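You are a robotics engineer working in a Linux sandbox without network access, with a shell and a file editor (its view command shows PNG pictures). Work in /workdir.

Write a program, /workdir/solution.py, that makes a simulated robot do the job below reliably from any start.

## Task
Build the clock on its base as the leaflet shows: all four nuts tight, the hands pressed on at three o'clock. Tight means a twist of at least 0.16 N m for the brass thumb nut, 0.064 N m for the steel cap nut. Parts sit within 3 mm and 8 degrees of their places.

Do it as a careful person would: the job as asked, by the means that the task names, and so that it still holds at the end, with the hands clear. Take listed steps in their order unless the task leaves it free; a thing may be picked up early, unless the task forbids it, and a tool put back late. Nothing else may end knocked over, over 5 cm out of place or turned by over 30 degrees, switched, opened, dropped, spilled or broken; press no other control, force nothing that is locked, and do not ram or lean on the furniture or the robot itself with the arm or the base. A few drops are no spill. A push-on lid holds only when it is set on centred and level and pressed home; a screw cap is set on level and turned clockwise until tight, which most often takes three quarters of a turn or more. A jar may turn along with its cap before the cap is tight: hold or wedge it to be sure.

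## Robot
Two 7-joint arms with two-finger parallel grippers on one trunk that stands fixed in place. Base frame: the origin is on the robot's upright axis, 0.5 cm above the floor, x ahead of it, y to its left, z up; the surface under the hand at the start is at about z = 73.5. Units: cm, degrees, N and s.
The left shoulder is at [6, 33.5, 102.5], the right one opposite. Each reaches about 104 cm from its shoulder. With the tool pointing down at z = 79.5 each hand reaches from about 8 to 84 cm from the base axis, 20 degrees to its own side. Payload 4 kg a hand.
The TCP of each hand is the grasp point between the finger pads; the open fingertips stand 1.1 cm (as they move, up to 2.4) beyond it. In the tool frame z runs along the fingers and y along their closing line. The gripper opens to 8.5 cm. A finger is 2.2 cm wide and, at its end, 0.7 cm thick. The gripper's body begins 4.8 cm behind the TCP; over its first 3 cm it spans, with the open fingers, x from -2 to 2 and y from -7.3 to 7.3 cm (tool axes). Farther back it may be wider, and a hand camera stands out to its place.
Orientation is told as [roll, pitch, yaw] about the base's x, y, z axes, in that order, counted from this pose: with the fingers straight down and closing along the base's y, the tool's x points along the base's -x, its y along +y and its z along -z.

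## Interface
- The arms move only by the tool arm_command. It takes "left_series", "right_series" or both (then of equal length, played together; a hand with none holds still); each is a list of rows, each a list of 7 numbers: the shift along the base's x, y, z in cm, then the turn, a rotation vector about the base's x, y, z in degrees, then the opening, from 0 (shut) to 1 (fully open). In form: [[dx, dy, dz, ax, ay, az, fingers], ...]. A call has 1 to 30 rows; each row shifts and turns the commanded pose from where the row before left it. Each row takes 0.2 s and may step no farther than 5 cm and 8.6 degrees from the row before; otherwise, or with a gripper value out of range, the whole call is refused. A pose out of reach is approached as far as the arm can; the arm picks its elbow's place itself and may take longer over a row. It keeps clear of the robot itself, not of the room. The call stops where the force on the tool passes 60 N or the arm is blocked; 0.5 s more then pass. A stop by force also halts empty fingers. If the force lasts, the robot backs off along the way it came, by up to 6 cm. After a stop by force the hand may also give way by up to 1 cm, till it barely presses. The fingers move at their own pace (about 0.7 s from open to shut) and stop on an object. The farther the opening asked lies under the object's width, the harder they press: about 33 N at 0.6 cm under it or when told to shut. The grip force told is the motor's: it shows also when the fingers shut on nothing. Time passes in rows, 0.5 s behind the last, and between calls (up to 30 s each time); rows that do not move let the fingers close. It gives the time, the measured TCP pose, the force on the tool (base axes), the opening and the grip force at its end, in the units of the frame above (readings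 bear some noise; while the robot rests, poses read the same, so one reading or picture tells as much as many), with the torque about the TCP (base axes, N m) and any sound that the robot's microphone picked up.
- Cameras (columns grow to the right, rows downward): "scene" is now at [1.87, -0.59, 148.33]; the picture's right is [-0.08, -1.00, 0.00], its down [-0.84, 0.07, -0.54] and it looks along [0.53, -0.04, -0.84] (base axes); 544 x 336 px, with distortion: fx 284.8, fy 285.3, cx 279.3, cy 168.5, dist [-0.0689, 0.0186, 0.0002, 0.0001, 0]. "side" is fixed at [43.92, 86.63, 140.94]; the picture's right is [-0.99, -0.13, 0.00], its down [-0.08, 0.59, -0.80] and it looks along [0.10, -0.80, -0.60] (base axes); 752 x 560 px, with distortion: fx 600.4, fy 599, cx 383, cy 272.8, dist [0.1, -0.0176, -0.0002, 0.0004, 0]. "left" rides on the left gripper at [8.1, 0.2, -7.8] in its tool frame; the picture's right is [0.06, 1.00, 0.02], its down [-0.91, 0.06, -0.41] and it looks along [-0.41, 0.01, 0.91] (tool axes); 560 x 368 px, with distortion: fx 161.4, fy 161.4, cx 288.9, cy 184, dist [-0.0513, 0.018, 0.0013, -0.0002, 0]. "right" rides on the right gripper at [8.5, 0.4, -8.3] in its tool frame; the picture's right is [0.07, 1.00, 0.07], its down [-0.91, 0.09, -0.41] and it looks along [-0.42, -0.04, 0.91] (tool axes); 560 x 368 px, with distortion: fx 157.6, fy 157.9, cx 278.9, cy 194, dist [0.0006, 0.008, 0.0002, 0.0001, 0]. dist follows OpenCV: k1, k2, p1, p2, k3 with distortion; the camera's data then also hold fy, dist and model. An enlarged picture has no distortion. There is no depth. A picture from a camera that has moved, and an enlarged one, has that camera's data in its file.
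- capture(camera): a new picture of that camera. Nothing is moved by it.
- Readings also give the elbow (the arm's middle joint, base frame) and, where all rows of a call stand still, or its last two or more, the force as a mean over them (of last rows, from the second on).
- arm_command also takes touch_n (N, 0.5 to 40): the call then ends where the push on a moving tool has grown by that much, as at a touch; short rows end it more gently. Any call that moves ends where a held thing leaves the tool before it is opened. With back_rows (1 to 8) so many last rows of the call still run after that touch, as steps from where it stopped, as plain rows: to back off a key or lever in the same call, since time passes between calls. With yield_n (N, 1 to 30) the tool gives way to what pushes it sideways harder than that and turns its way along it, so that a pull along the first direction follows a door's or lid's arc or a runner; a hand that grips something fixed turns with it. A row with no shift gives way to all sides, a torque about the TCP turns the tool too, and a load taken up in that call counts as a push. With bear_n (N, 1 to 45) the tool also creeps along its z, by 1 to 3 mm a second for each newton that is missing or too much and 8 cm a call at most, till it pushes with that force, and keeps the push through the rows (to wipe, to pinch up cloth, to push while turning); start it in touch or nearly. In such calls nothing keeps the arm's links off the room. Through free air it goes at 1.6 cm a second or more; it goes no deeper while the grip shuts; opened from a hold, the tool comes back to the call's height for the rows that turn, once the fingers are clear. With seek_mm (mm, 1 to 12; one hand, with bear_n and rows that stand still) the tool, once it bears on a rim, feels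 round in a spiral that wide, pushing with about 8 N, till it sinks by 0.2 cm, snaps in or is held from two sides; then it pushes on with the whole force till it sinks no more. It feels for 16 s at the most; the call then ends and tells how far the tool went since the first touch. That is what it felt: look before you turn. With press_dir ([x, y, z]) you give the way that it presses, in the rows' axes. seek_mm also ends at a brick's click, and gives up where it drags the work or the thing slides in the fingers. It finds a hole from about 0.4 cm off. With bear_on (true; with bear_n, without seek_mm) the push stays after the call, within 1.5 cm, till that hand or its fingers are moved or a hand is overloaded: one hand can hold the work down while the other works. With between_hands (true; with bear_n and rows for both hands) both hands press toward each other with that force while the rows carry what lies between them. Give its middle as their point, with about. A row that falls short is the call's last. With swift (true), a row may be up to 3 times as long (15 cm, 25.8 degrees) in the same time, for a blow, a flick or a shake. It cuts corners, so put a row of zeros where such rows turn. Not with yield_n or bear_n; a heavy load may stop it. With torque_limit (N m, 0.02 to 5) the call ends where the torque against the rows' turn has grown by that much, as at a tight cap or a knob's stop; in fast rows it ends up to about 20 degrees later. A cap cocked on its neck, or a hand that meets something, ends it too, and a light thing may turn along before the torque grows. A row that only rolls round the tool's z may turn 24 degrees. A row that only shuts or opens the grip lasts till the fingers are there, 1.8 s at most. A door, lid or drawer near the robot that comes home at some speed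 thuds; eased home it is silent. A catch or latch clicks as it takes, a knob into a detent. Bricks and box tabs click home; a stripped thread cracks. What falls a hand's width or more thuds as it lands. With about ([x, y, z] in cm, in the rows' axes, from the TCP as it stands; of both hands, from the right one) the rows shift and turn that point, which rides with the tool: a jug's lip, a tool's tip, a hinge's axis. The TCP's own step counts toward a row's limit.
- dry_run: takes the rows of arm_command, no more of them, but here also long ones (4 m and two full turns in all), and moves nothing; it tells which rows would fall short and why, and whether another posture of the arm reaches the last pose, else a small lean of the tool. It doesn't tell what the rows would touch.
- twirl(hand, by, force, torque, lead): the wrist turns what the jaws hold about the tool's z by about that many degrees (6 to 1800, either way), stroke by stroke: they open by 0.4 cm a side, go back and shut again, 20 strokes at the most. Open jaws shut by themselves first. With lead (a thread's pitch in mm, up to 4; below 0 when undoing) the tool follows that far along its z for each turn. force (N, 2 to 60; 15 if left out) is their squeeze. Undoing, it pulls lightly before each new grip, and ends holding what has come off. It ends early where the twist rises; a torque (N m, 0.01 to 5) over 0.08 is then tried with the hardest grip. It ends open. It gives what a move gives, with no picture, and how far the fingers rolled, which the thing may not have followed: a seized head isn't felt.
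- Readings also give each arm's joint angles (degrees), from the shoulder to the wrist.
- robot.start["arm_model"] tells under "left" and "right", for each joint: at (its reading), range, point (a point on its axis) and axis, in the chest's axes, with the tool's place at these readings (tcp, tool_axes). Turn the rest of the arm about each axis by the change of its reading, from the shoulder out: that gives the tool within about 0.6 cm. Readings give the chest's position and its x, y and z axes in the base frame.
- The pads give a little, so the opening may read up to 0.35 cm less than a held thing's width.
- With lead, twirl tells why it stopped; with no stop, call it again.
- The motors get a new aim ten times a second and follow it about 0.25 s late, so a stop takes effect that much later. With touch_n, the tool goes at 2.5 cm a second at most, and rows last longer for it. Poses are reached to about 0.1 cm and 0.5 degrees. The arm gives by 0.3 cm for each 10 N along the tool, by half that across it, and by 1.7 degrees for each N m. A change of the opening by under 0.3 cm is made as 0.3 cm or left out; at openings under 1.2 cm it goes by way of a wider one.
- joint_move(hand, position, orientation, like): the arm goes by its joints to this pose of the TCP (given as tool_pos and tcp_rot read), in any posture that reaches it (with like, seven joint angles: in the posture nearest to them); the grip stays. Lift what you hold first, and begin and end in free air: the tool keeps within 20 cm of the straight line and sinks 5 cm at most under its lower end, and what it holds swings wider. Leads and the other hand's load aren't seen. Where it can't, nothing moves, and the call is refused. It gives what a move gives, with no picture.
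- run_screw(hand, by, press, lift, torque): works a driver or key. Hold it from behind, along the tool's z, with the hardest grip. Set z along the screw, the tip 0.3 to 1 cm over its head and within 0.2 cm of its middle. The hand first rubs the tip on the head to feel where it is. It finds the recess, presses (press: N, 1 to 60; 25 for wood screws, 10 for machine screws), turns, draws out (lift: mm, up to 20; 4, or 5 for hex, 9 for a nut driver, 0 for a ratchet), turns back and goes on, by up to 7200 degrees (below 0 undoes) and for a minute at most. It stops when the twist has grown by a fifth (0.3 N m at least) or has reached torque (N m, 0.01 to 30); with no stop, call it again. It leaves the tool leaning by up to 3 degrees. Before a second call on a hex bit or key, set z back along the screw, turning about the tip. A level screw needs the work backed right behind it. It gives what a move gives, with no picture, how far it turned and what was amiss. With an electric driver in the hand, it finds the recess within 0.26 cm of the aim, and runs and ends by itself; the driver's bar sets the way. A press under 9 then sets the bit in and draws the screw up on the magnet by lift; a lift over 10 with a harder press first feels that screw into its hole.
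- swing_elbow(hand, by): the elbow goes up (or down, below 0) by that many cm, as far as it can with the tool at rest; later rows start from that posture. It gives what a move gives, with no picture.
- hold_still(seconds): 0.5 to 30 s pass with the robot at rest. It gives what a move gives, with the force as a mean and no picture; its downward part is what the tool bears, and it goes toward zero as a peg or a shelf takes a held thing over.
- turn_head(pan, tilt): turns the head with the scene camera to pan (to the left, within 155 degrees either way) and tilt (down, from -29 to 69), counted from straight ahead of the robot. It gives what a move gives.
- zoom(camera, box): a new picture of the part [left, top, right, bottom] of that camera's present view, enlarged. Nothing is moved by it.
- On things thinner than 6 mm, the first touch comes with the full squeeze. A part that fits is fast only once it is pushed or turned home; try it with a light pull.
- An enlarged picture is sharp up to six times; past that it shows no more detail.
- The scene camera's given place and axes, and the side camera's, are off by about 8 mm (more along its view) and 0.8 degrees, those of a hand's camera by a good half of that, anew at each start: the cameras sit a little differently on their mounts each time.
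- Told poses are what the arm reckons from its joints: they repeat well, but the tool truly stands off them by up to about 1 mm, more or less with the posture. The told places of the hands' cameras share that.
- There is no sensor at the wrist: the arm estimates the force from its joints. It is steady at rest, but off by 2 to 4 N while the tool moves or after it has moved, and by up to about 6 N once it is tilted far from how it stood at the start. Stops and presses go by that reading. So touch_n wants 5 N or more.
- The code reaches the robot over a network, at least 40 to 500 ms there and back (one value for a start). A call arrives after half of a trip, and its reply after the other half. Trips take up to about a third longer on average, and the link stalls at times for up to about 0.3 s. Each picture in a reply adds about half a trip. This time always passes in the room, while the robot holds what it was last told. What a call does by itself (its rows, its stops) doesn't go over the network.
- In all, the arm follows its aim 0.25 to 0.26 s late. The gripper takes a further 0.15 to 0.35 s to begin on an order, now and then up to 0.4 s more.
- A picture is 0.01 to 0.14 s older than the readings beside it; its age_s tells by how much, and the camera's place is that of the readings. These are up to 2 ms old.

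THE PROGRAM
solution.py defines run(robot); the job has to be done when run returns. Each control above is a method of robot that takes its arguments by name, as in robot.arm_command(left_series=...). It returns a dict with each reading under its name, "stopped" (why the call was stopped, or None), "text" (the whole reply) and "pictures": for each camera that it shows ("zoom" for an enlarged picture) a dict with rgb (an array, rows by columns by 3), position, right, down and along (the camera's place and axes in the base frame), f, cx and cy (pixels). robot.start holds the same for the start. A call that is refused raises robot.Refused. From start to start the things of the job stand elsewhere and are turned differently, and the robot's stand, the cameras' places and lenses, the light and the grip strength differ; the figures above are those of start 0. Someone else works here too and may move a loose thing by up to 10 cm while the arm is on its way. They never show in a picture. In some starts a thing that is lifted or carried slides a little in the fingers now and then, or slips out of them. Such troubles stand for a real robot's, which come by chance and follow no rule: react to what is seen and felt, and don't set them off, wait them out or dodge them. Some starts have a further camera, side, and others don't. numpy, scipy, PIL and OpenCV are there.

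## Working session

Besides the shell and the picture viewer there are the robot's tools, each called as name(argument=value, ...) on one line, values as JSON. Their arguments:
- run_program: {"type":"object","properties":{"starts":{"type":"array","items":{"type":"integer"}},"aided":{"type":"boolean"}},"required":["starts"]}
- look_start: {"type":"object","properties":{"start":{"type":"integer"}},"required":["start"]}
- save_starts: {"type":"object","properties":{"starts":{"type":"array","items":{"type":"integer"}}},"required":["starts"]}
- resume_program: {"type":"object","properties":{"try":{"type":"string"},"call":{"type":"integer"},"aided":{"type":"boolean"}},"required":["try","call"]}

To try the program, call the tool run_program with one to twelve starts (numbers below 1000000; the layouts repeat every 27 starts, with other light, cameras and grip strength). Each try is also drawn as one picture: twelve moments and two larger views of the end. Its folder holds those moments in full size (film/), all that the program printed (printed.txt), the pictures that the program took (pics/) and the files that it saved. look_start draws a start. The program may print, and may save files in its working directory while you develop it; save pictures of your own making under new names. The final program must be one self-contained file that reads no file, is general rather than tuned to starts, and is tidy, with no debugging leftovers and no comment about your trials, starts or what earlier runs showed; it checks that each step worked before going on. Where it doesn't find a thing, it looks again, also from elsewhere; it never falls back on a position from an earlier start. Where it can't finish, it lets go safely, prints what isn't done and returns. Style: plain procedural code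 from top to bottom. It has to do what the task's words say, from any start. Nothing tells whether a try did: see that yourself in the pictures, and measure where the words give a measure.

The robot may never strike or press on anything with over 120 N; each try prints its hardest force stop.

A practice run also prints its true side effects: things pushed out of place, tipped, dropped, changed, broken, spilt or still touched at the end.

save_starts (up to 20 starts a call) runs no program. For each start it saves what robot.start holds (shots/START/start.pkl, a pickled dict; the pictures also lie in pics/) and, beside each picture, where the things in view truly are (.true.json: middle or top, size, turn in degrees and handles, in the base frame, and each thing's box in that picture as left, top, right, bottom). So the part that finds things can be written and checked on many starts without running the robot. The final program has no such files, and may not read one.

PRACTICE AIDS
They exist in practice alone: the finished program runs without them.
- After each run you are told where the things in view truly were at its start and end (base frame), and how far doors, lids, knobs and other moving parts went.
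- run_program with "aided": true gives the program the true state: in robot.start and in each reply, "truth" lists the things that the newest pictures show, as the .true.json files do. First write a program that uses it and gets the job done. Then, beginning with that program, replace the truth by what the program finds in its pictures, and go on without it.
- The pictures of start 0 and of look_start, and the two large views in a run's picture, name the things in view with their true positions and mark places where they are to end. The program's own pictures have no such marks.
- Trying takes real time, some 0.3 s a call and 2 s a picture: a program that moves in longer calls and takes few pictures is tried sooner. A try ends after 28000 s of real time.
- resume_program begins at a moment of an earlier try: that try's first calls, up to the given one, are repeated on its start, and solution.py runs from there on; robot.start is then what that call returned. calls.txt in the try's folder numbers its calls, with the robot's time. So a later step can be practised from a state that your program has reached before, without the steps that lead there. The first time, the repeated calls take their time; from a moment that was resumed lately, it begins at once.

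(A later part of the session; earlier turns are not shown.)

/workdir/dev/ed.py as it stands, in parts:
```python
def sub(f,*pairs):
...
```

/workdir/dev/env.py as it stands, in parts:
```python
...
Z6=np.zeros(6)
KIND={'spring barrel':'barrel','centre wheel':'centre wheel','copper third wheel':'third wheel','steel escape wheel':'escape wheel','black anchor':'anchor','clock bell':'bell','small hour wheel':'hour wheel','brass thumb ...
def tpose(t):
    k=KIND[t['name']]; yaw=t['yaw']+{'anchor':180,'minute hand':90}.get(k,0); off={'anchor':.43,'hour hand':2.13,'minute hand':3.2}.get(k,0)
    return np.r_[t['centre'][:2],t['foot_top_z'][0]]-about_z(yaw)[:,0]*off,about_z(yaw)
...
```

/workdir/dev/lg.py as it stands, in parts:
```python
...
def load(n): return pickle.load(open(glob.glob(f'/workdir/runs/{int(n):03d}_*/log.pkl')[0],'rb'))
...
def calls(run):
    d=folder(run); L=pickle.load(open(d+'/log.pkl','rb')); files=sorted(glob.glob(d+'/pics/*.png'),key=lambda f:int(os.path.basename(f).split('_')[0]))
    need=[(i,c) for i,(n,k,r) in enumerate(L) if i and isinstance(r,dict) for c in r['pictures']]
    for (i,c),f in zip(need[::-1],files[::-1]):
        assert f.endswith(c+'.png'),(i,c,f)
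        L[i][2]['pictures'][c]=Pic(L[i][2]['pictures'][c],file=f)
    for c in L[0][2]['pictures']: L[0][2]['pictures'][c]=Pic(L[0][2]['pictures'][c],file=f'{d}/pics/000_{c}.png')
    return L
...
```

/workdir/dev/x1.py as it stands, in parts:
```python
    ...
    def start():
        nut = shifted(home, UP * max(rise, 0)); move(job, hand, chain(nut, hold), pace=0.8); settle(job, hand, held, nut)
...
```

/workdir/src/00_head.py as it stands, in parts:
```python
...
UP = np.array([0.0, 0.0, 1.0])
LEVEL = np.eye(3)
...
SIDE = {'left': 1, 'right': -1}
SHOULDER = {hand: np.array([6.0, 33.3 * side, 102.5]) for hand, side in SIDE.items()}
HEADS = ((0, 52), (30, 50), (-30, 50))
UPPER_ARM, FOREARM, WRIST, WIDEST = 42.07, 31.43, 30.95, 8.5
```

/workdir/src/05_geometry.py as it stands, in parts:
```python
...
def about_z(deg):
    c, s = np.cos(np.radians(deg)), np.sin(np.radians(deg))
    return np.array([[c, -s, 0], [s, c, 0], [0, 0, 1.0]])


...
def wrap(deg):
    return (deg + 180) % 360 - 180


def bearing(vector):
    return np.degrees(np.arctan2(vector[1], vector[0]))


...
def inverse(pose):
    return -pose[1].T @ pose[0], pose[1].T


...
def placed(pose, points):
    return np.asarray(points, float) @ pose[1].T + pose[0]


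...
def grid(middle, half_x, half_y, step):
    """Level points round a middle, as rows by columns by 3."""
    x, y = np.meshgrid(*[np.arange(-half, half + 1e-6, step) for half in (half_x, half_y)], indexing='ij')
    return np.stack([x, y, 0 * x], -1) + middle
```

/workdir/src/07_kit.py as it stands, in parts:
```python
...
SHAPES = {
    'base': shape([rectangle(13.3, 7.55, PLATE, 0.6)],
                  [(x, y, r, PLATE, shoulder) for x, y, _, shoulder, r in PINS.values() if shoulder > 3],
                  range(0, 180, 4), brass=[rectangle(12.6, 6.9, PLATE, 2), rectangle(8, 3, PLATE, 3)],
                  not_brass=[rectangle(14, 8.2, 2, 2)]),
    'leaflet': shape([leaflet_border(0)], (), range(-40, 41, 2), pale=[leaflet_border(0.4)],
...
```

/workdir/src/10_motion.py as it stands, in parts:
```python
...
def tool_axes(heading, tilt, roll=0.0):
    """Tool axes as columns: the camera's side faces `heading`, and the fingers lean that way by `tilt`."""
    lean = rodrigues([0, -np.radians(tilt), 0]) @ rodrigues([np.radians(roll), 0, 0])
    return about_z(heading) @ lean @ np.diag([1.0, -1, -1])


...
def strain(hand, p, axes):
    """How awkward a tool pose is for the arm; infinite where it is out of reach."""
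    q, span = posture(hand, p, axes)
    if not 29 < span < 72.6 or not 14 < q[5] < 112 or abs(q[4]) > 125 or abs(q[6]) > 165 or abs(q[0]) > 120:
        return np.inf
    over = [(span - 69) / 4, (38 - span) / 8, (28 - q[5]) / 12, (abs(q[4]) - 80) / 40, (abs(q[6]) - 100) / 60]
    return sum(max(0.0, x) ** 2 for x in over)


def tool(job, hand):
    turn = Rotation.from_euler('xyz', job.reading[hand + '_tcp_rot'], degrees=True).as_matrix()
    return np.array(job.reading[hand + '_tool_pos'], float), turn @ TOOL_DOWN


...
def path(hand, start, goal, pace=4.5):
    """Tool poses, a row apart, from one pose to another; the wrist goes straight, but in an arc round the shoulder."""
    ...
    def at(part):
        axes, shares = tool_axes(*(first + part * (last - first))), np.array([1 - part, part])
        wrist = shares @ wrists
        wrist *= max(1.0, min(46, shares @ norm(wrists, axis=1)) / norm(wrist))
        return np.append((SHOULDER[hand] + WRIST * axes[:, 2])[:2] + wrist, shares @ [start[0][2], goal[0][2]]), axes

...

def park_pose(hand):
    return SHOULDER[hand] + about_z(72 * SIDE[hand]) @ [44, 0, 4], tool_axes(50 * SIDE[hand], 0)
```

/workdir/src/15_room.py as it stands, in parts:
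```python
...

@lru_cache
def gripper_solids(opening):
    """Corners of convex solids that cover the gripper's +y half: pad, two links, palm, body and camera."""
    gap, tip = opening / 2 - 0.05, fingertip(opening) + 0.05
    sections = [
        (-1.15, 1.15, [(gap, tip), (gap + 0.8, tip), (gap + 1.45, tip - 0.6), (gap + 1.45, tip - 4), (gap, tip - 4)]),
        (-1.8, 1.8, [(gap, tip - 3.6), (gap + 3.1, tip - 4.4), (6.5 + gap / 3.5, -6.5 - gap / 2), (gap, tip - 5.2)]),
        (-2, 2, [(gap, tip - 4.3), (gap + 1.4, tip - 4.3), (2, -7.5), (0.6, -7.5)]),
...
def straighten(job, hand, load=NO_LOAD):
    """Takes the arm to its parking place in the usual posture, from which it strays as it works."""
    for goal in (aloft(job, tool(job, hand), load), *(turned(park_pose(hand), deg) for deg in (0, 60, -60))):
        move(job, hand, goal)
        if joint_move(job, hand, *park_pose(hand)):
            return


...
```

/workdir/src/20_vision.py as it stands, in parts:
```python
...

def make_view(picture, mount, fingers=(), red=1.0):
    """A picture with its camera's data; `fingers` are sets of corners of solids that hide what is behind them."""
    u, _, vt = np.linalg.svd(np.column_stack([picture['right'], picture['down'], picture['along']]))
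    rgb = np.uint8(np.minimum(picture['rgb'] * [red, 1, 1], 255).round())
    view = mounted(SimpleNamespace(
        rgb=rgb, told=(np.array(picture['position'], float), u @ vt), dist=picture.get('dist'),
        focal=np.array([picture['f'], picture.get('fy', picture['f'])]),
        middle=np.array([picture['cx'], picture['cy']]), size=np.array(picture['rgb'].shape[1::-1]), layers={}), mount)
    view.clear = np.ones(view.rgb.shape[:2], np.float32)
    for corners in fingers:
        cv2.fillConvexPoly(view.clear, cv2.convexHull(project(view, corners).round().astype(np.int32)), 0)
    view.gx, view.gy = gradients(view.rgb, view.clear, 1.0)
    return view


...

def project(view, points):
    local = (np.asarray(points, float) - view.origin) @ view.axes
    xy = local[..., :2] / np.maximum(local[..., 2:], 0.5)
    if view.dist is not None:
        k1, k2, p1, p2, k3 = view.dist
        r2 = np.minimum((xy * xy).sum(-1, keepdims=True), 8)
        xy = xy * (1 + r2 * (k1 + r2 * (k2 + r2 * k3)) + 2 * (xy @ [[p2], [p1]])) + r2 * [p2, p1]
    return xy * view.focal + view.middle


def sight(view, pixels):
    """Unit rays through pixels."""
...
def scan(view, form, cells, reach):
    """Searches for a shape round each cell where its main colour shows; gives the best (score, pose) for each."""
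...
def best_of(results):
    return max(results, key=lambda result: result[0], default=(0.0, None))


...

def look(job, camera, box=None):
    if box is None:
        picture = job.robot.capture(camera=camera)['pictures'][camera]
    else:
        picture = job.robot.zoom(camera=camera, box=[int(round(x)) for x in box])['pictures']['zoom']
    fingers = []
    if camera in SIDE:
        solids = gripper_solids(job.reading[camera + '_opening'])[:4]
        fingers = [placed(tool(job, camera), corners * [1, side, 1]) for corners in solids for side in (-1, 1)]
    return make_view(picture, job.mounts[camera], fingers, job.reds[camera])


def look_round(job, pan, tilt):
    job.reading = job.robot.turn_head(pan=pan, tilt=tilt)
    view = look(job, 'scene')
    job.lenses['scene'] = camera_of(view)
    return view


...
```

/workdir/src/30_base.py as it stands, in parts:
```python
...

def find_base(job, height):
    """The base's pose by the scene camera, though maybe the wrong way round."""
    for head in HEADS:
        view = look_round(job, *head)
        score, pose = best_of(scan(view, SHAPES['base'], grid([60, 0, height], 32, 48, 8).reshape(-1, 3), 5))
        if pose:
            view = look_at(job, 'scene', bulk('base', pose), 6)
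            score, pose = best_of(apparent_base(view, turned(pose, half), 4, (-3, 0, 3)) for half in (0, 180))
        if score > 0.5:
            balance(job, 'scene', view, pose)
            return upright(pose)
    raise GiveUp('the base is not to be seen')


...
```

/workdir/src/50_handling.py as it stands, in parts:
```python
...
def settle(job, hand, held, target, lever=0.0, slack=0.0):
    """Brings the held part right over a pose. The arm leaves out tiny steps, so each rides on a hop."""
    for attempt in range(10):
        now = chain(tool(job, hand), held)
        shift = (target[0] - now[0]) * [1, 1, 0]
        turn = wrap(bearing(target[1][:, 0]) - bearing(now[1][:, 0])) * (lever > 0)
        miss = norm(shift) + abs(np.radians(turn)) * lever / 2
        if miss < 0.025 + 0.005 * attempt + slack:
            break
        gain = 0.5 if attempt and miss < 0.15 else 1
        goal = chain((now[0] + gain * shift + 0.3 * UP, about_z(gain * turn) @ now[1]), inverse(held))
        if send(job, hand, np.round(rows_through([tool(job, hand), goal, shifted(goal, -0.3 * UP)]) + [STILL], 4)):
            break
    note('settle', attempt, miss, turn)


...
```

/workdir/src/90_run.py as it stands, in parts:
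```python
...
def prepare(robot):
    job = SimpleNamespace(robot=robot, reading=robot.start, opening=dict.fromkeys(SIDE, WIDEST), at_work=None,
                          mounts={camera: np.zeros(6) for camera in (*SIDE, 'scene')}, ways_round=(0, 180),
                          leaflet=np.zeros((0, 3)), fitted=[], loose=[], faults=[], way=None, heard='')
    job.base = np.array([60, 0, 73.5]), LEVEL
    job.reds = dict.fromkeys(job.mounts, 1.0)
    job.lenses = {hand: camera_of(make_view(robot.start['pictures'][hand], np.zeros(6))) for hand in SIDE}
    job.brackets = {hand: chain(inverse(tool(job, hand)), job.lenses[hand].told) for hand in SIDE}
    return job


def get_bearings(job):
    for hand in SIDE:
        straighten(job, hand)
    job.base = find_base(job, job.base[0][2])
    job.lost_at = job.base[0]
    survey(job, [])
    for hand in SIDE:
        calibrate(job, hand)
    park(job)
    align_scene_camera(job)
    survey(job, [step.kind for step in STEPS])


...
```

```bash
cd /workdir && python3 - <<'P'
import sys; sys.path.insert(0,'dev')
from env import *
import json
for s in sorted(int(x) for x in os.listdir('shots')):
    d=pickle.load(open(f'shots/{s}/start.pkl','rb'))
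    T=[]
    for f in glob.glob(f'shots/{s}/pics/*.true.json'):
        t=json.load(open(f)); T+= t if isinstance(t,list) else t['things']
    b=tpose([t for t in T if t['name']=='clock base'][0])
    n=bearing(b[1][:,1]); n=wrap(n+180) if abs(wrap(n))>90 else n
    fr=(b[0],about_z(n))
    P=np.array([tpose(t)[0] for t in T if t['name'] in KIND]); Q=placed(inverse(fr),P)
    az=np.degrees(np.arctan2(P[:,1],P[:,0]))
    print(s,'pan',d['head pan, tilt'][0],'bear %.0f r %.0f normal %.0f'%(bearing(b[0]),norm(b[0][:2]),n),'ahead %.0f..%.0f side %.0f..%.0f'%(Q[:,0].min(),Q[:,0].max(),Q[:,1].min(),Q[:,1].max()),'az %.0f..%.0f'%(az.min(),az.max()))
L=calls('25_25')
for i in range(244,252): print(i,L[i][0],{k:(np.round(v,1).tolist() if 'series' in k else v) for k,v in L[i][1].items()} if i>=247 else '',L[i][2].get('right_tool_pos'),L[i][2].get('right_tcp_rot'),L[i][2].get('left_tool_pos'),L[i][2]['text'][:300] if i==247 else '')
P
```

```text
0 pan -4.5 bear -5 r 53 normal 2 ahead -25..23 side -45..49 az -49..43
1 pan 6.3 bear 12 r 69 normal 17 ahead -26..19 side -44..40 az -28..43
2 pan -3.3 bear -11 r 75 normal 4 ahead -22..19 side -37..54 az -44..30
3 pan -4.0 bear -3 r 74 normal -13 ahead -29..1 side -52..46 az -42..37
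4 pan 10.3 bear 16 r 68 normal 12 ahead -20..17 side -43..41 az -23..53
5 pan -2.9 bear -7 r 79 normal -22 ahead -33..5 side -49..42 az -46..26
6 pan 20.8 bear 11 r 67 normal 22 ahead -26..18 side -41..48 az -29..50
7 pan 9.8 bear 12 r 75 normal 26 ahead -27..18 side -52..50 az -23..53
8 pan -4.1 bear -2 r 66 normal 22 ahead -30..26 side -47..42 az -42..35
9 pan 16.9 bear 18 r 71 normal 21 ahead -28..22 side -44..53 az -28..55
10 pan -3.0 bear -5 r 71 normal 7 ahead -30..21 side -43..52 az -48..34
11 pan -8.3 bear -9 r 66 normal -13 ahead -22..19 side -39..49 az -44..29
12 pan 8.2 bear 8 r 68 normal 11 ahead -20..22 side -43..41 az -24..46
13 pan 2.1 bear 3 r 69 normal -8 ahead -21..13 side -45..44 az -42..36
14 pan 17.6 bear 21 r 72 normal 27 ahead -25..18 side -40..46 az -18..56
15 pan 2.5 bear -0 r 52 normal -86 ahead -45..50 side -21..19 az -45..50
16 pan -6.0 bear -9 r 75 normal -4 ahead -26..5 side -47..53 az -45..32
17 pan 0.1 bear 3 r 67 normal 6 ahead -22..16 side -40..47 az -33..42
18 pan 3.8 bear 9 r 73 normal 18 ahead -26..15 side -50..42 az -30..40
19 pan 7.6 bear 9 r 70 normal 3 ahead -16..17 side -47..54 az -26..46
20 pan -6.8 bear -2 r 67 normal 12 ahead -23..18 side -51..41 az -40..37
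21 pan -12.1 bear -10 r 80 normal -9 ahead -25..6 side -49..44 az -46..26
22 pan 6.8 bear 8 r 73 normal 11 ahead -22..16 side -50..49 az -28..44
23 pan 27.8 bear 17 r 69 normal 9 ahead -20..12 side -47..51 az -21..55
24 pan 3.7 bear 3 r 66 normal -11 ahead -27..14 side -43..50 az -35..44
25 pan 40.9 bear 46 r 65 normal 41 ahead -22..19 side -44..48 az 6..83
244 zoom  None None None 
245 arm_command  [48.19, 35.69, 95.01] [0.0, 24.9, -111.9] [19.56, 75.09, 106.53] 
246 zoom  None None None 
247 arm_command {'right_series': [[0.0, 0.0, 0.0, 0.0, -0.0, 0.0, 1.0], [-4.1, 0.8, 0.0, -1.2, 0.5, 0.6, 1.0], [-4.1, 0.7, 0.0, -1.2, 0.4, 0.6, 1.0], [-4.1, 0.7, 0.0, -1.2, 0.4, 0.6, 1.0], [-4.0, 0.7, 0.0, -1.2, 0.4, 0.6, 1.0], [-4.0, 0.7, 0.0, -1.2, 0.4, 0.6, 1.0], [-4.0, 0.7, 0.0, -1.2, 0.4, 0.6, 1.0], [-4.0, 0.7, 0.0, -1.2, 0.4, 0.6, 1.0], [-4.0, 0.7, 0.0, -1.2, 0.4, 0.6, 1.0], [0.0, 0.0, 0.0, 0.0, 0.0, 0.0, 1.0]]} [16.63, 41.24, 95.4] [0.0, 15.4, -107.4] [19.54, 75.08, 106.53] time: 397.3
left_tool_pos: [19.54, 75.08, 106.53]
left_tcp_rot: [-0.1, -0.1, -130.1]
left_force: [-0.2, 0.8, 0.7]
left_moment: [-0.15, 0.13, 0.05]
left_opening: 8.5
left_grasp_force: 0.1
left_joint angles: [-90.3, 20.5, -26.6, 80.0, 9.2, 81.7, 13.9]
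left_elbow: [5.3, 47.5, 142.02]
right_tool_pos: [1
248 arm_command {'right_series': [[-0.0, -0.0, 0.0, -0.0, -0.0, 0.0, 1.0], [0.0, 0.0, 0.0, 0.0, 0.0, 0.0, 1.0]]} [16.69, 41.26, 95.4] [-0.1, 15.4, -107.4] [19.56, 75.08, 106.51] 
249 joint_move {'hand': 'right', 'position': [19.596747752497688, -75.14648671698674, 106.5], 'orientation': [0.0, 0.0, 130.0], 'like': [-72.0, 17.972525046385755, 0.0, 81.30525140797093, -0.0, 80.72222354564332, 22.0]} [19.59, -75.11, 106.53] [0.0, 0.2, 129.9] [19.57, 75.08, 106.52] 
250 arm_command {'right_series': [[0.0, 0.0, 0.0, -0.0, -0.0, -0.0, 1.0], [0.5, -0.2, -0.1, -0.1, -0.1, 1.5, 1.0], [0.5, -0.2, -0.1, -0.1, -0.1, 1.5, 1.0], [0.5, -0.2, -0.1, -0.1, -0.1, 1.5, 1.0], [0.6, -0.2, -0.1, -0.1, -0.1, 1.5, 1.0], [0.6, -0.2, -0.1, -0.1, -0.1, 1.5, 1.0], [0.6, -0.1, -0.1, -0.1, -0.1, 1.5, 1.0], [0.7, -0.1, -0.1, -0.1, -0.1, 1.5, 1.0], [0.7, 0.0, -0.1, -0.1, -0.1, 1.5, 1.0], [0.6, 0.2, -0.1, -0.1, -0.1, 1.5, 1.0], [0.7, 0.2, -0.1, -0.1, -0.1, 1.5, 1.0], [0.7, 0.3, -0.1, -0.1, -0.1, 1.5, 1.0], [0.8, 0.3, -0.1, -0.1, -0.1, 1.5, 1.0], [0.8, 0.3, -0.1, -0.1, -0.1, 1.5, 1.0], [0.9, 0.4, -0.1, -0.1, -0.2, 1.5, 1.0], [1.0, 0.5, -0.1, -0.1, -0.2, 1.5, 1.0], [1.0, 0.5, -0.1, -0.1, -0.2, 1.5, 1.0], [1.1, 0.6, -0.1, -0.1, -0.2, 1.5, 1.0], [1.2, 0.7, -0.1, -0.1, -0.2, 1.5, 1.0], [1.3, 0.8, -0.1, -0.1, -0.2, 1.5, 1.0], [1.4, 1.0, -0.1, -0.1, -0.2, 1.5, 1.0], [1.5, 1.1, -0.1, -0.1, -0.2, 1.5, 1.0], [1.6, 1.3, -0.1, -0.1, -0.2, 1.5, 1.0], [1.7, 1.6, -0.1, -0.1, -0.2, 1.5, 1.0], [1.8, 1.8, -0.1, -0.0, -0.2, 1.5, 1.0], [1.9, 2.2, -0.1, -0.0, -0.2, 1.5, 1.0], [2.0, 2.6, -0.1, -0.0, -0.2, 1.5, 1.0], [2.0, 3.0, -0.1, -0.0, -0.2, 1.5, 1.0], [1.9, 3.5, -0.1, -0.0, -0.2, 1.5, 1.0], [1.8, 4.0, -0.1, -0.0, -0.2, 1.5, 1.0]]} [51.94, -49.54, 102.76] [-0.2, 4.9, 172.4]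 [19.56, 75.08, 106.51] 
251 arm_command {'right_series': [[-0.0, 0.0, 0.0, 0.0, 0.0, -0.0, 1.0], [-1.7, -3.1, 0.3, 0.1, 0.4, -3.9, 1.0], [-2.0, -3.1, 0.3, 0.1, 0.4, -3.9, 1.0], [-2.3, -3.1, 0.3, 0.1, 0.4, -3.9, 1.0], [-2.6, -3.0, 0.3, 0.1, 0.4, -3.9, 1.0], [-3.0, -2.9, 0.3, 0.2, 0.4, -3.9, 1.0], [-3.2, -2.6, 0.3, 0.2, 0.4, -3.9, 1.0], [-3.4, -2.3, 0.3, 0.2, 0.4, -3.9, 1.0], [-3.6, -2.0, 0.3, 0.3, 0.4, -3.9, 1.0], [-3.6, -1.6, 0.3, 0.3, 0.4, -3.9, 1.0], [-3.6, -1.2, 0.3, 0.3, 0.3, -3.9, 1.0], [-3.4, -0.8, 0.3, 0.3, 0.3, -3.9, 1.0], [0.0, 0.0, 0.0, 0.0, 0.0, 0.0, 1.0]]} [19.8, -75.01, 106.43] [0.5, 0.3, 130.0] [19.56, 75.08, 106.52] 
```

```bash
cd /workdir && grep -n "capture" runs/025_start25/calls.txt | head; python3 dev/lg.py 25_25 104-106 2 1.4
```

```text
6:6 17.9 s capture
9:9 24.3 s capture
105:105 118.4 s capture
138:138 187.7 s capture
209:209 299.3 s capture
```

View /tmp/a.png

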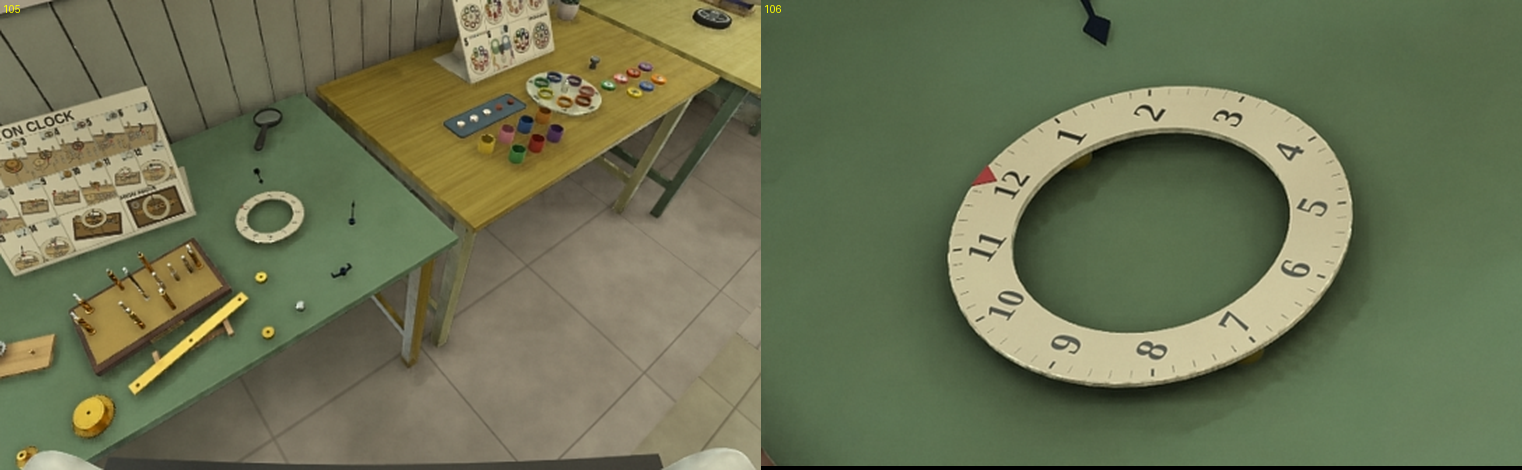

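```bash
cd /workdir && python3 dev/lg.py 25_24 415,437-442 2 1.2; python3 - <<'P'
import sys; sys.path.insert(0,'/workdir/dev')
from env import *
d=pickle.load(open('shots/25/start.pkl','rb'))
print([j['range'] for j in d['arm_model']['left']['joints']] if 'joints' in d['arm_model']['left'] else d['arm_model']['left'].keys())
R={}
for s in range(26):
    d=pickle.load(open(f'shots/{s}/start.pkl','rb'))
    for c in ('scene','left','right'):
        v=make_view(d['pictures'][c],Z6)
        px=np.array([[0,0],[v.size[0],0],[0,v.size[1]],v.size],float)
        r=sight(v,px)@v.axes; r2=((r[:,:2]/r[:,2:])**2).sum(1).max()
        R.setdefault(c=='scene',[]).append([r2,r2/((v.size/2/v.focal)**2).sum(),v.focal[0],*v.size,*(v.dist or [0,0])[:2]])
for k,a in R.items(): print(k,np.min(a,0),np.max(a,0))
P
```

```text
dict_keys(['at', 'range', 'point', 'axis', 'slides', 'tcp', 'tool_axes'])Traceback (most recent call last):
  File "<stdin>", line 12, in <module>
ValueError: The truth value of an array with more than one element is ambiguous. Use a.any() or a.all()
```

View /tmp/a.png

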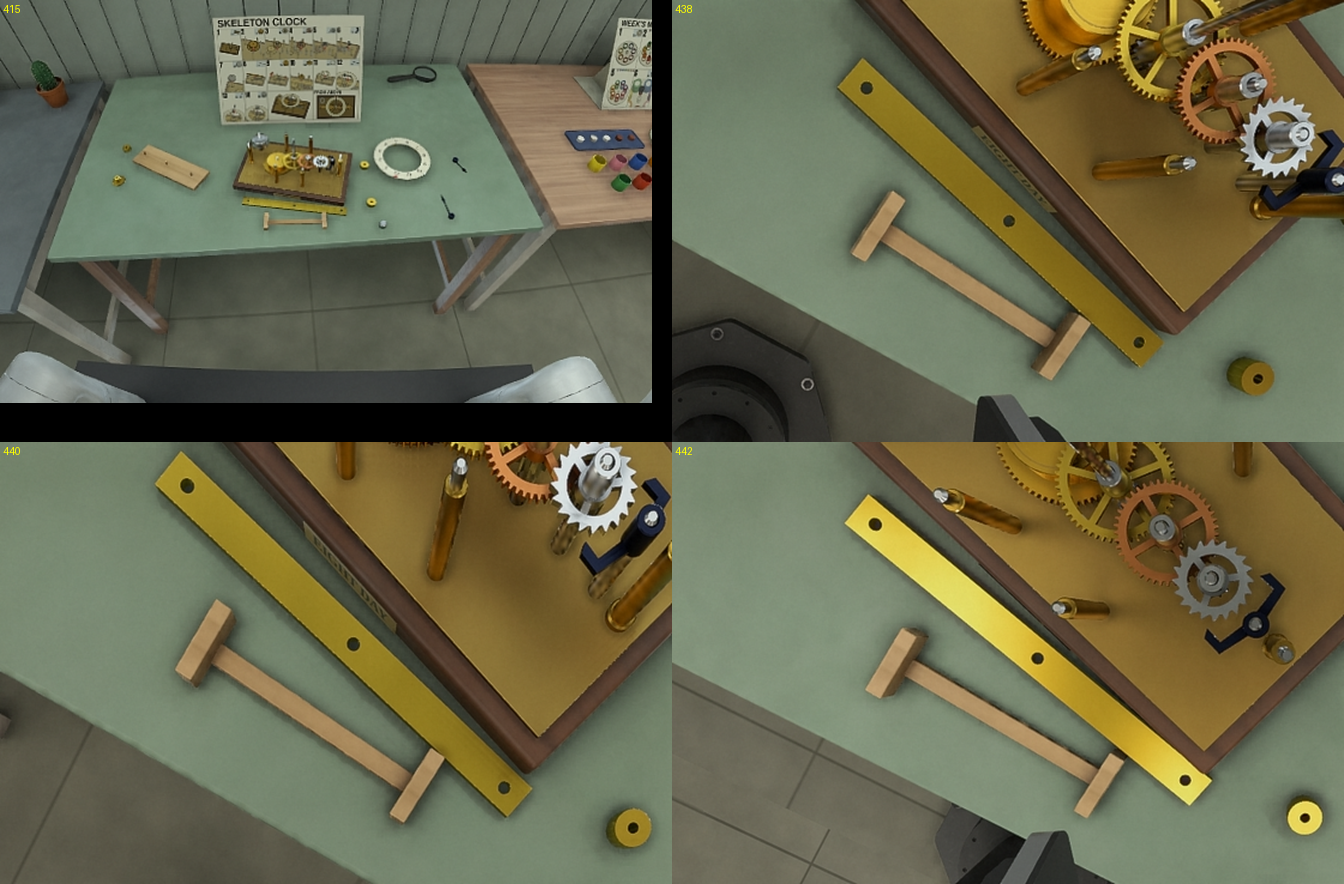

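```bash
cd /workdir && for d in runs/*/; do if [ -f $d/notes.txt ] && grep -q "left the tool" $d/notes.txt; then echo "$d $(cat $d/printed.txt | tail -1 | cut -c1-70)"; awk '/==/{last=$0} /left the tool/{print "   ", substr(last,1,50), "->", $1; w=1} w&&/examine/{print "      ", substr($0,1,90); w=0}' $d/notes.txt; fi; done; python3 - <<'P'
import sys; sys.path.insert(0,'/workdir/dev')
from env import *
import json
d=pickle.load(open('shots/25/start.pkl','rb'))
print(d['arm_model']['left']['range'])
t=json.load(open('shots/24/pics/000_scene.true.json')); print([x['name'] for x in (t if isinstance(t,list) else t['things'])])
R={}
for s in range(26):
    d=pickle.load(open(f'shots/{s}/start.pkl','rb'))
    for c in ('scene','left','right'):
        v=make_view(d['pictures'][c],Z6)
        px=np.array([[0,0],[v.size[0],0],[0,v.size[1]],v.size],float)
        r=sight(v,px)@v.axes; r2=((r[:,:2]/r[:,2:])**2).sum(1).max()
        R.setdefault(c=='scene',[]).append([r2,r2/((v.size/2/v.focal)**2).sum(),v.focal[0],*v.size,*(v.dist if v.dist is not None else [0,0])[:2]])
for k,a in R.items(): print(k,np.min(a,0),np.max(a,0))
P
```

```text
runs/014_start59/ 
    #353 t461 == thumb nut three direct right 0.77 [10 -> #487
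    #769 t1137 == thumb nut bell direct right 2.62 [-7 -> #1176
    #769 t1137 == thumb nut bell direct right 2.62 [-7 -> #1189
    #769 t1137 == thumb nut bell direct right 2.62 [-7 -> #1200
    #769 t1137 == thumb nut bell direct right 2.62 [-7 -> #1206
runs/015_start27/ 
    #253 t385 == minute hand centre direct right 1.4 [ -> #264
    #301 t422 == minute hand centre direct left 0.63 [ -> #311
runs/015_start55/ 
    #527 t870 == thumb nut three direct left 1.21 [-90 -> #538
runs/016_start84/ 
    #665 t1043 == thumb nut bell direct left 1.4 [-50. -> #676
runs/016_start93/ 
    #151 t161 == centre wheel centre direct left 1.25  -> #161
runs/017_start109/ 
     -> #276
runs/017_start120/ 
     -> #301
runs/018_start115/ Not done: bridge, thumb nut, thumb nut, thumb nut, hour wheel, dial, h
    #419 t571 == bridge centre direct left 2.35 [-78.6 -> #463
    #419 t571 == bridge centre direct left 2.35 [-78.6 -> #473
       #485 t662 examine bridge 0.24 lean 25.84 gap -1.39 [59.27 10.09 75.03] off [ 0.87 -0.01 -7
runs/018_start27/ Not done: hour wheel, dial, hour hand, minute hand, cap nut
    #195 t249 == third wheel third direct left 0.17 [  -> #207
       #251 t339 examine third wheel 0.71 lean 0.0 gap -0.05 [57.09 16.38 73.26] off [-0.01 -0.02
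    #397 t540 == bridge centre direct left 1.49 [-77.8 -> #409
       #454 t612 examine bridge 0.9 lean 0.0 gap 0.51 [ 40.3  -11.88  73.28] off [-0.1   0.02 -0.
runs/018_start55/ The clock is built.
    #118 t104 == barrel barrel direct left 0.91 [-0. - -> #130
       #165 t248 examine barrel 0.57 lean 0.0 gap -0.0 [46.58 34.97 73.07] off [-0.02 -0.03  0.07
    #484 t721 == thumb nut three direct left 1.39 [-50 -> #494
       #522 t784 examine thumb nut 0.72 lean 0.0 gap 0.03 [ 62.28 -28.88  73.07] off [0.08 0.02 0
runs/018_start84/ The clock is built.
    #486 t693 == thumb nut nine direct left 1.61 [60.  -> #499
       #533 t769 examine thumb nut 0.79 lean 0.0 gap 0.06 [ 54.26 -28.73  73.96] off [-0.04 -0.03
runs/018_start88/ Not done: escape wheel, anchor, bell, bridge, thumb nut, thumb nut, th
    #228 t257 == escape wheel escape direct left 0.95  -> #240
       #269 t339 examine escape wheel 0.14 lean 132.92 gap -0.7 [94.53 16.87 75.92] off [ 33.53 -
runs/019_start140/ The clock is not finished: there is no room to turn the thumb nut. Sti
    #471 t675 == thumb nut nine direct left 2.54 [-80. -> #484
       #514 t750 examine thumb nut 0.61 lean 0.0 gap 0.04 [ 50.34 -27.94  74.07] off [0.04 0.06 0
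runs/019_start143/ The clock is built.
    #815 t1475 == hour hand centre direct right 0.6 [- -> #827
       #853 t1554 examine hour hand 0.72 lean 0.0 gap 0.02 [ 54.49 -42.98  73.68] off [ 0.07 -0.0
runs/019_start27/ The clock is built.
    #808 t1426 == hour wheel centre direct left 0.42 [ -> #821
       #852 t1504 examine hour wheel 0.49 lean 0.0 gap -0.03 [ 34.91 -16.26  73.22] off [-0.09  0
    #912 t1594 == dial centre direct right 0.16 [-103. -> #923
       #954 t1666 examine dial 0.88 lean 0.0 gap -0.08 [ 61.84 -35.73  73.17] off [-0.06  0.07 -0
runs/019_start88/ The clock is built.
    #418 t558 == thumb nut three direct left 1.79 [-60 -> #428
       #451 t616 examine thumb nut 0.61 lean 0.0 gap 0.03 [66.15 -2.28 74.59] off [-0.05  0.12 -0
    #632 t971 == thumb nut nine direct left 0.69 [-0.0 -> #644
       #670 t1036 examine thumb nut 0.69 lean 0.0 gap 0.01 [59.92 27.15 74.63] off [-0.08  0.05 -
runs/020_start171/ The clock is built.
    #301 t411 == anchor anchor direct left 1.7 [-124.5 -> #311
       #340 t498 examine anchor 0.65 lean 0.0 gap -0.0 [59.69  1.84 74.13] off [-0.01  0.02 -0.07
    #375 t548 == bell bell direct left 0.05 [40. -0.   -> #387
       #398 t589 examine bell 0.05 lean 111.28 gap -1.4 [52.84 40.02 75.25] off [-3.46 -0.38  1.0
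    #427 t642 == bell bell direct left 0.18 [89.98 -0. -> #437
       #465 t708 examine bell 0.63 lean 0.0 gap 0.04 [56.31 40.46 74.18] off [ 0.11  0.06 -0.02] 
    #967 t1564 == hour wheel centre direct left 0.29 [ -> #977
       #1004 t1625 examine hour wheel 0.5 lean 0.0 gap 0.05 [56.56 -8.04 74.13] off [-0.04  0.06 
    #1041 t1670 == dial centre direct left 1.07 [-1.9  -> #1051
       #1076 t1729 examine dial 0.87 lean 0.0 gap 0.01 [71.77 -8.   74.12] off [ 0.07  0.1  -0.08
runs/020_start174/ The clock is built.
    #320 t468 == bell bell direct left 0.07 [-10.  -0. -> #330
       #341 t505 examine bell 0.02 lean 109.99 gap 4.56 [51.29 34.27 80.42] off [ 3.09 32.97  7.1
    #806 t1403 == dial centre direct right 0.19 [-27.4 -> #819
       #840 t1474 examine dial 0.87 lean 0.0 gap -0.24 [ 72.87 -14.01  73.08] off [-0.13 -0.01 -0
runs/021_start172/ The clock is built.
    #456 t705 == thumb nut nine direct right 1.49 [-50 -> #468
       #493 t768 examine thumb nut 0.76 lean 0.0 gap 0.07 [ 57.04 -23.12  73.38] off [ 0.04 -0.02
runs/021_start189/ The clock is built.
    #162 t213 == centre wheel centre direct left 1.24  -> #174
       #210 t300 examine centre wheel 0.65 lean 0.0 gap -0.01 [61.81 40.28 74.66] off [ 0.01 -0.0
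    #210 t300 == centre wheel centre direct left 1.24  -> #220
       #254 t384 examine centre wheel 0.65 lean 0.0 gap -0.02 [61.86 40.28 74.65] off [-0.04 -0.0
    #394 t601 == bell bell direct left 0.04 [10. -0.   -> #404
       #417 t653 examine bell 0.02 lean 110.79 gap 1.19 [51.57 23.02 78.34] off [  7.07 -19.58   
    #778 t1292 == thumb nut bell direct right 0.23 [30 -> #788
       #817 t1355 examine thumb nut 0.72 lean 0.0 gap 0.06 [ 43.13 -38.51  74.7 ] off [ 0.03 -0.0
runs/021_start197/ The clock is built.
    #285 t376 == anchor anchor direct right 1.82 [-115 -> #300
       #336 t488 examine anchor 0.64 lean 0.0 gap -0.11 [ 68.18 -20.75  73.51] off [ 0.04  0.08 -
    #372 t534 == bell bell direct left 0.02 [-10.  -0. -> #385
       #396 t578 examine bell 0.05 lean 19.35 gap 0.0 [53.84 26.75 74.36] off [-1.26  6.65  0.76]
runs/025_start17/ The clock is built.
    #220 t318 == escape wheel escape direct left 1.06  -> #230
       #252 t411 examine escape wheel 0.44 lean 37.52 gap 0.14 [81.37 22.39 73.32] -
runs/025_start24/ The clock is not finished: the bridge cannot be gripped where it lies;
    #397 t704 == bridge centre direct left 2.28 [-88.5 -> #409
       #442 t792 examine bridge 0.9 lean 0.0 gap 0.6 [55.13  2.93 74.8 ] -
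[[-175.0, 175.0], [-126.0, 126.0], [-175.0, 175.0], [2.0, 145.0], [-175.0, 175.0], [-117.0, 117.0], [-175.0, 175.0]]
['clock base', 'spring barrel', 'centre wheel', 'copper third wheel', 'steel escape wheel', 'black anchor', 'brass bridge', 'clock bell', 'small hour wheel', 'dial ring', 'brass thumb nut', 'brass thumb nut', 'brass thumb nut', 'short hour hand', 'long minute hand', 'steel cap nut']
True [  1.22    1.053 229.1   544.    336.     -0.135   0.005] [  2.397   1.584 328.2   544.    336.     -0.069   0.041]
False [  2.083   0.811 150.3   560.    368.     -0.069  -0.036] [  4.866   1.809 272.    560.    368.      0.01    0.033]
```

```bash
cd /workdir && cp -r src /tmp/src_025 && cat dev/ed.py && python3 - <<'P'
import sys; sys.path.insert(0,'dev')
from ed import sub
sub('00',"HEADS = ((0, 52), (30, 50), (-30, 50))\n","")
sub('10',
"""    if not 29 < span < 72.6 or not 14 < q[5] < 112 or abs(q[4]) > 125 or abs(q[6]) > 165 or abs(q[0]) > 120:
        return np.inf
    over = [(span - 69) / 4, (38 - span) / 8, (28 - q[5]) / 12, (abs(q[4]) - 80) / 40, (abs(q[6]) - 100) / 60]
""",
"""    across = min(norm((point - SHOULDER[hand] * [1, -1, 1])[:2]) for point in (p, p - WRIST * axes[:, 2]))
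    if not (29 < span < 72.6 and 14 < q[5] < 112 and abs(q[4]) < 125 and abs(q[6]) < 165 and abs(q[0]) < 120
            and across > 19):
        return np.inf
    over = [(span - 69) / 4, (38 - span) / 8, (28 - q[5]) / 12, (abs(q[4]) - 80) / 40, (abs(q[6]) - 100) / 60,
            (30 - across) / 6]
""".replace('across','from_other'),
("""        wrist = shares @ wrists
        wrist *= max(1.0, min(46, shares @ norm(wrists, axis=1)) / norm(wrist))
""","""        out = max(norm(shares @ wrists), min(46, shares @ norm(wrists, axis=1)))
        wrist = out * about_z(shares @ bearing(wrists.T))[:2, 0]
""")[0],
"""        out = max(norm(shares @ wrists), min(46, shares @ norm(wrists, axis=1)))
        wrist = out * about_z(shares @ bearing(wrists.T))[:2, 0]
""",
'''def park_pose(hand):
    return SHOULDER[hand] + about_z(72 * SIDE[hand]) @ [44, 0, 4], tool_axes(50 * SIDE[hand], 0)
''','''def park_pose(job, hand):
    """Where the hand waits: out to its side, and farther round if the work lies that way."""
    side = SIDE[hand]
    turn = side * np.clip(52 + side * bearing(job.base[0]), 72, 112)
    return SHOULDER[hand] + about_z(turn) @ [44, 0, 4], tool_axes(turn - 22 * side, 0)
''')
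import re
s=open('src/15_room.py').read().replace('park_pose(hand)','park_pose(job, hand)'); open('src/15_room.py','w').write(s)
sub('20',
'''def make_view(picture, mount, fingers=(), red=1.0):
    """A picture with its camera's data; `fingers` are sets of corners of solids that hide what is behind them."""''',
'''def make_view(picture, mount, screens=(), red=1.0):
    """A picture with its camera's data; `screens` are sets of corners of solids that hide what is behind them."""''',
"    for corners in fingers:\n","    for corners in screens:\n",
"def project(view, points):",'''@lru_cache
def fold(k1, k2):
    """The squared radius, outside the picture, beyond which the formula for a lens's distortion turns back."""
    return max(np.linspace(0, 8, 81), key=lambda r2: np.sqrt(r2) * (1 + r2 * (k1 + r2 * k2)))


def project(view, points):''',
"keepdims=True), 8)","keepdims=True), fold(k1, k2))",
"def look(job, camera, box=None):",'''def own_screens(job, camera):
    """Corners of solids that cover the parts of the robot in a camera's view: its hand's fingers, or both arms."""
    if camera in SIDE:
        solids = gripper_solids(job.reading[camera + '_opening'])[:4]
        return [placed(tool(job, camera), corners * [1, side, 1]) for corners in solids for side in (-1, 1)]
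    cube, solids = np.array(list(product((-5.5, 5.5), repeat=3))), []
    for hand in SIDE:
        p, axes = tool(job, hand)
        joints = [SHOULDER[hand] - 25 * UP, SHOULDER[hand], job.reading[hand + '_elbow'], p - WRIST * axes[:, 2], p]
        solids += [np.vstack([a + cube, b + cube]) for a, b in zip(joints, joints[1:])]
    return solids


def look(job, camera, box=None):''',
("    fingers = []\n","    return make_view(picture, job.mounts[camera], fingers"),"",
"job.mounts[camera], fingers, job","job.mounts[camera], own_screens(job, camera), job",
'''def look_round(job, pan, tilt):
    job.reading = job.robot.turn_head(pan=pan, tilt=tilt)
''','''def look_round(job, pan):
    """The scene camera's view, turned this far to the left of the base."""
    job.reading = job.robot.turn_head(pan=float(np.clip(bearing(job.base[0]) + pan, -150, 150)), tilt=52)
''')
sub('30','''def find_base(job, height):''','''def find_base(job):''',
'''    for head in HEADS:
        view = look_round(job, *head)
        score, pose = best_of(scan(view, SHAPES['base'], grid([60, 0, height], 32, 48, 8).reshape(-1, 3), 5))
''','''    for pan in (0, 30, -30, 60, -60):
        cells = grid([60, 0, job.base[0][2]], 32, 48, 8).reshape(-1, 3) @ about_z(bearing(job.base[0]) + pan).T
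        score, pose = best_of(scan(look_round(job, pan), SHAPES['base'], cells, 5))
''')
sub('50',"turn = wrap(bearing(target[1][:, 0]) - bearing(now[1][:, 0])) * (lever > 0)","turn = np.clip(wrap(bearing(target[1][:, 0]) - bearing(now[1][:, 0])), -8, 8) * (lever > 0)")
sub('90',"job.base = np.array([60, 0, 73.5]), LEVEL","job.base = about_z(robot.start['head pan, tilt'][0]) @ [60, 0, 73.5], LEVEL","find_base(job, job.base[0][2])","find_base(job)")
P
sed -n '/^def look(/,/^def look_at/p' src/20_vision.py
```

```text
def sub(f,*pairs):
    f='/workdir/'+(f if '/' in f else __import__('glob').glob('src/'+f+'*',root_dir='/workdir')[0]); s=open(f).read()
    for a,b in zip(pairs[::2],pairs[1::2]):
        if isinstance(a,tuple):
            i=s.index(a[0]); j=s.index(a[1],i+1) if a[1] else len(s); s=s[:i]+b+s[j:]
        else:
            assert s.count(a)==1,(f,s.count(a),a); s=s.replace(a,b)
    open(f,'w').write(s)
def look(job, camera, box=None):
    if box is None:
        picture = job.robot.capture(camera=camera)['pictures'][camera]
    else:
        picture = job.robot.zoom(camera=camera, box=[int(round(x)) for x in box])['pictures']['zoom']
    return make_view(picture, job.mounts[camera], own_screens(job, camera), job.reds[camera])


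def look_round(job, pan):
    """The scene camera's view, turned this far to the left of the base."""
    job.reading = job.robot.turn_head(pan=float(np.clip(bearing(job.base[0]) + pan, -150, 150)), tilt=52)
    view = look(job, 'scene')
    job.lenses['scene'] = camera_of(view)
    return view


def look_at(job, camera, points, rim):
```

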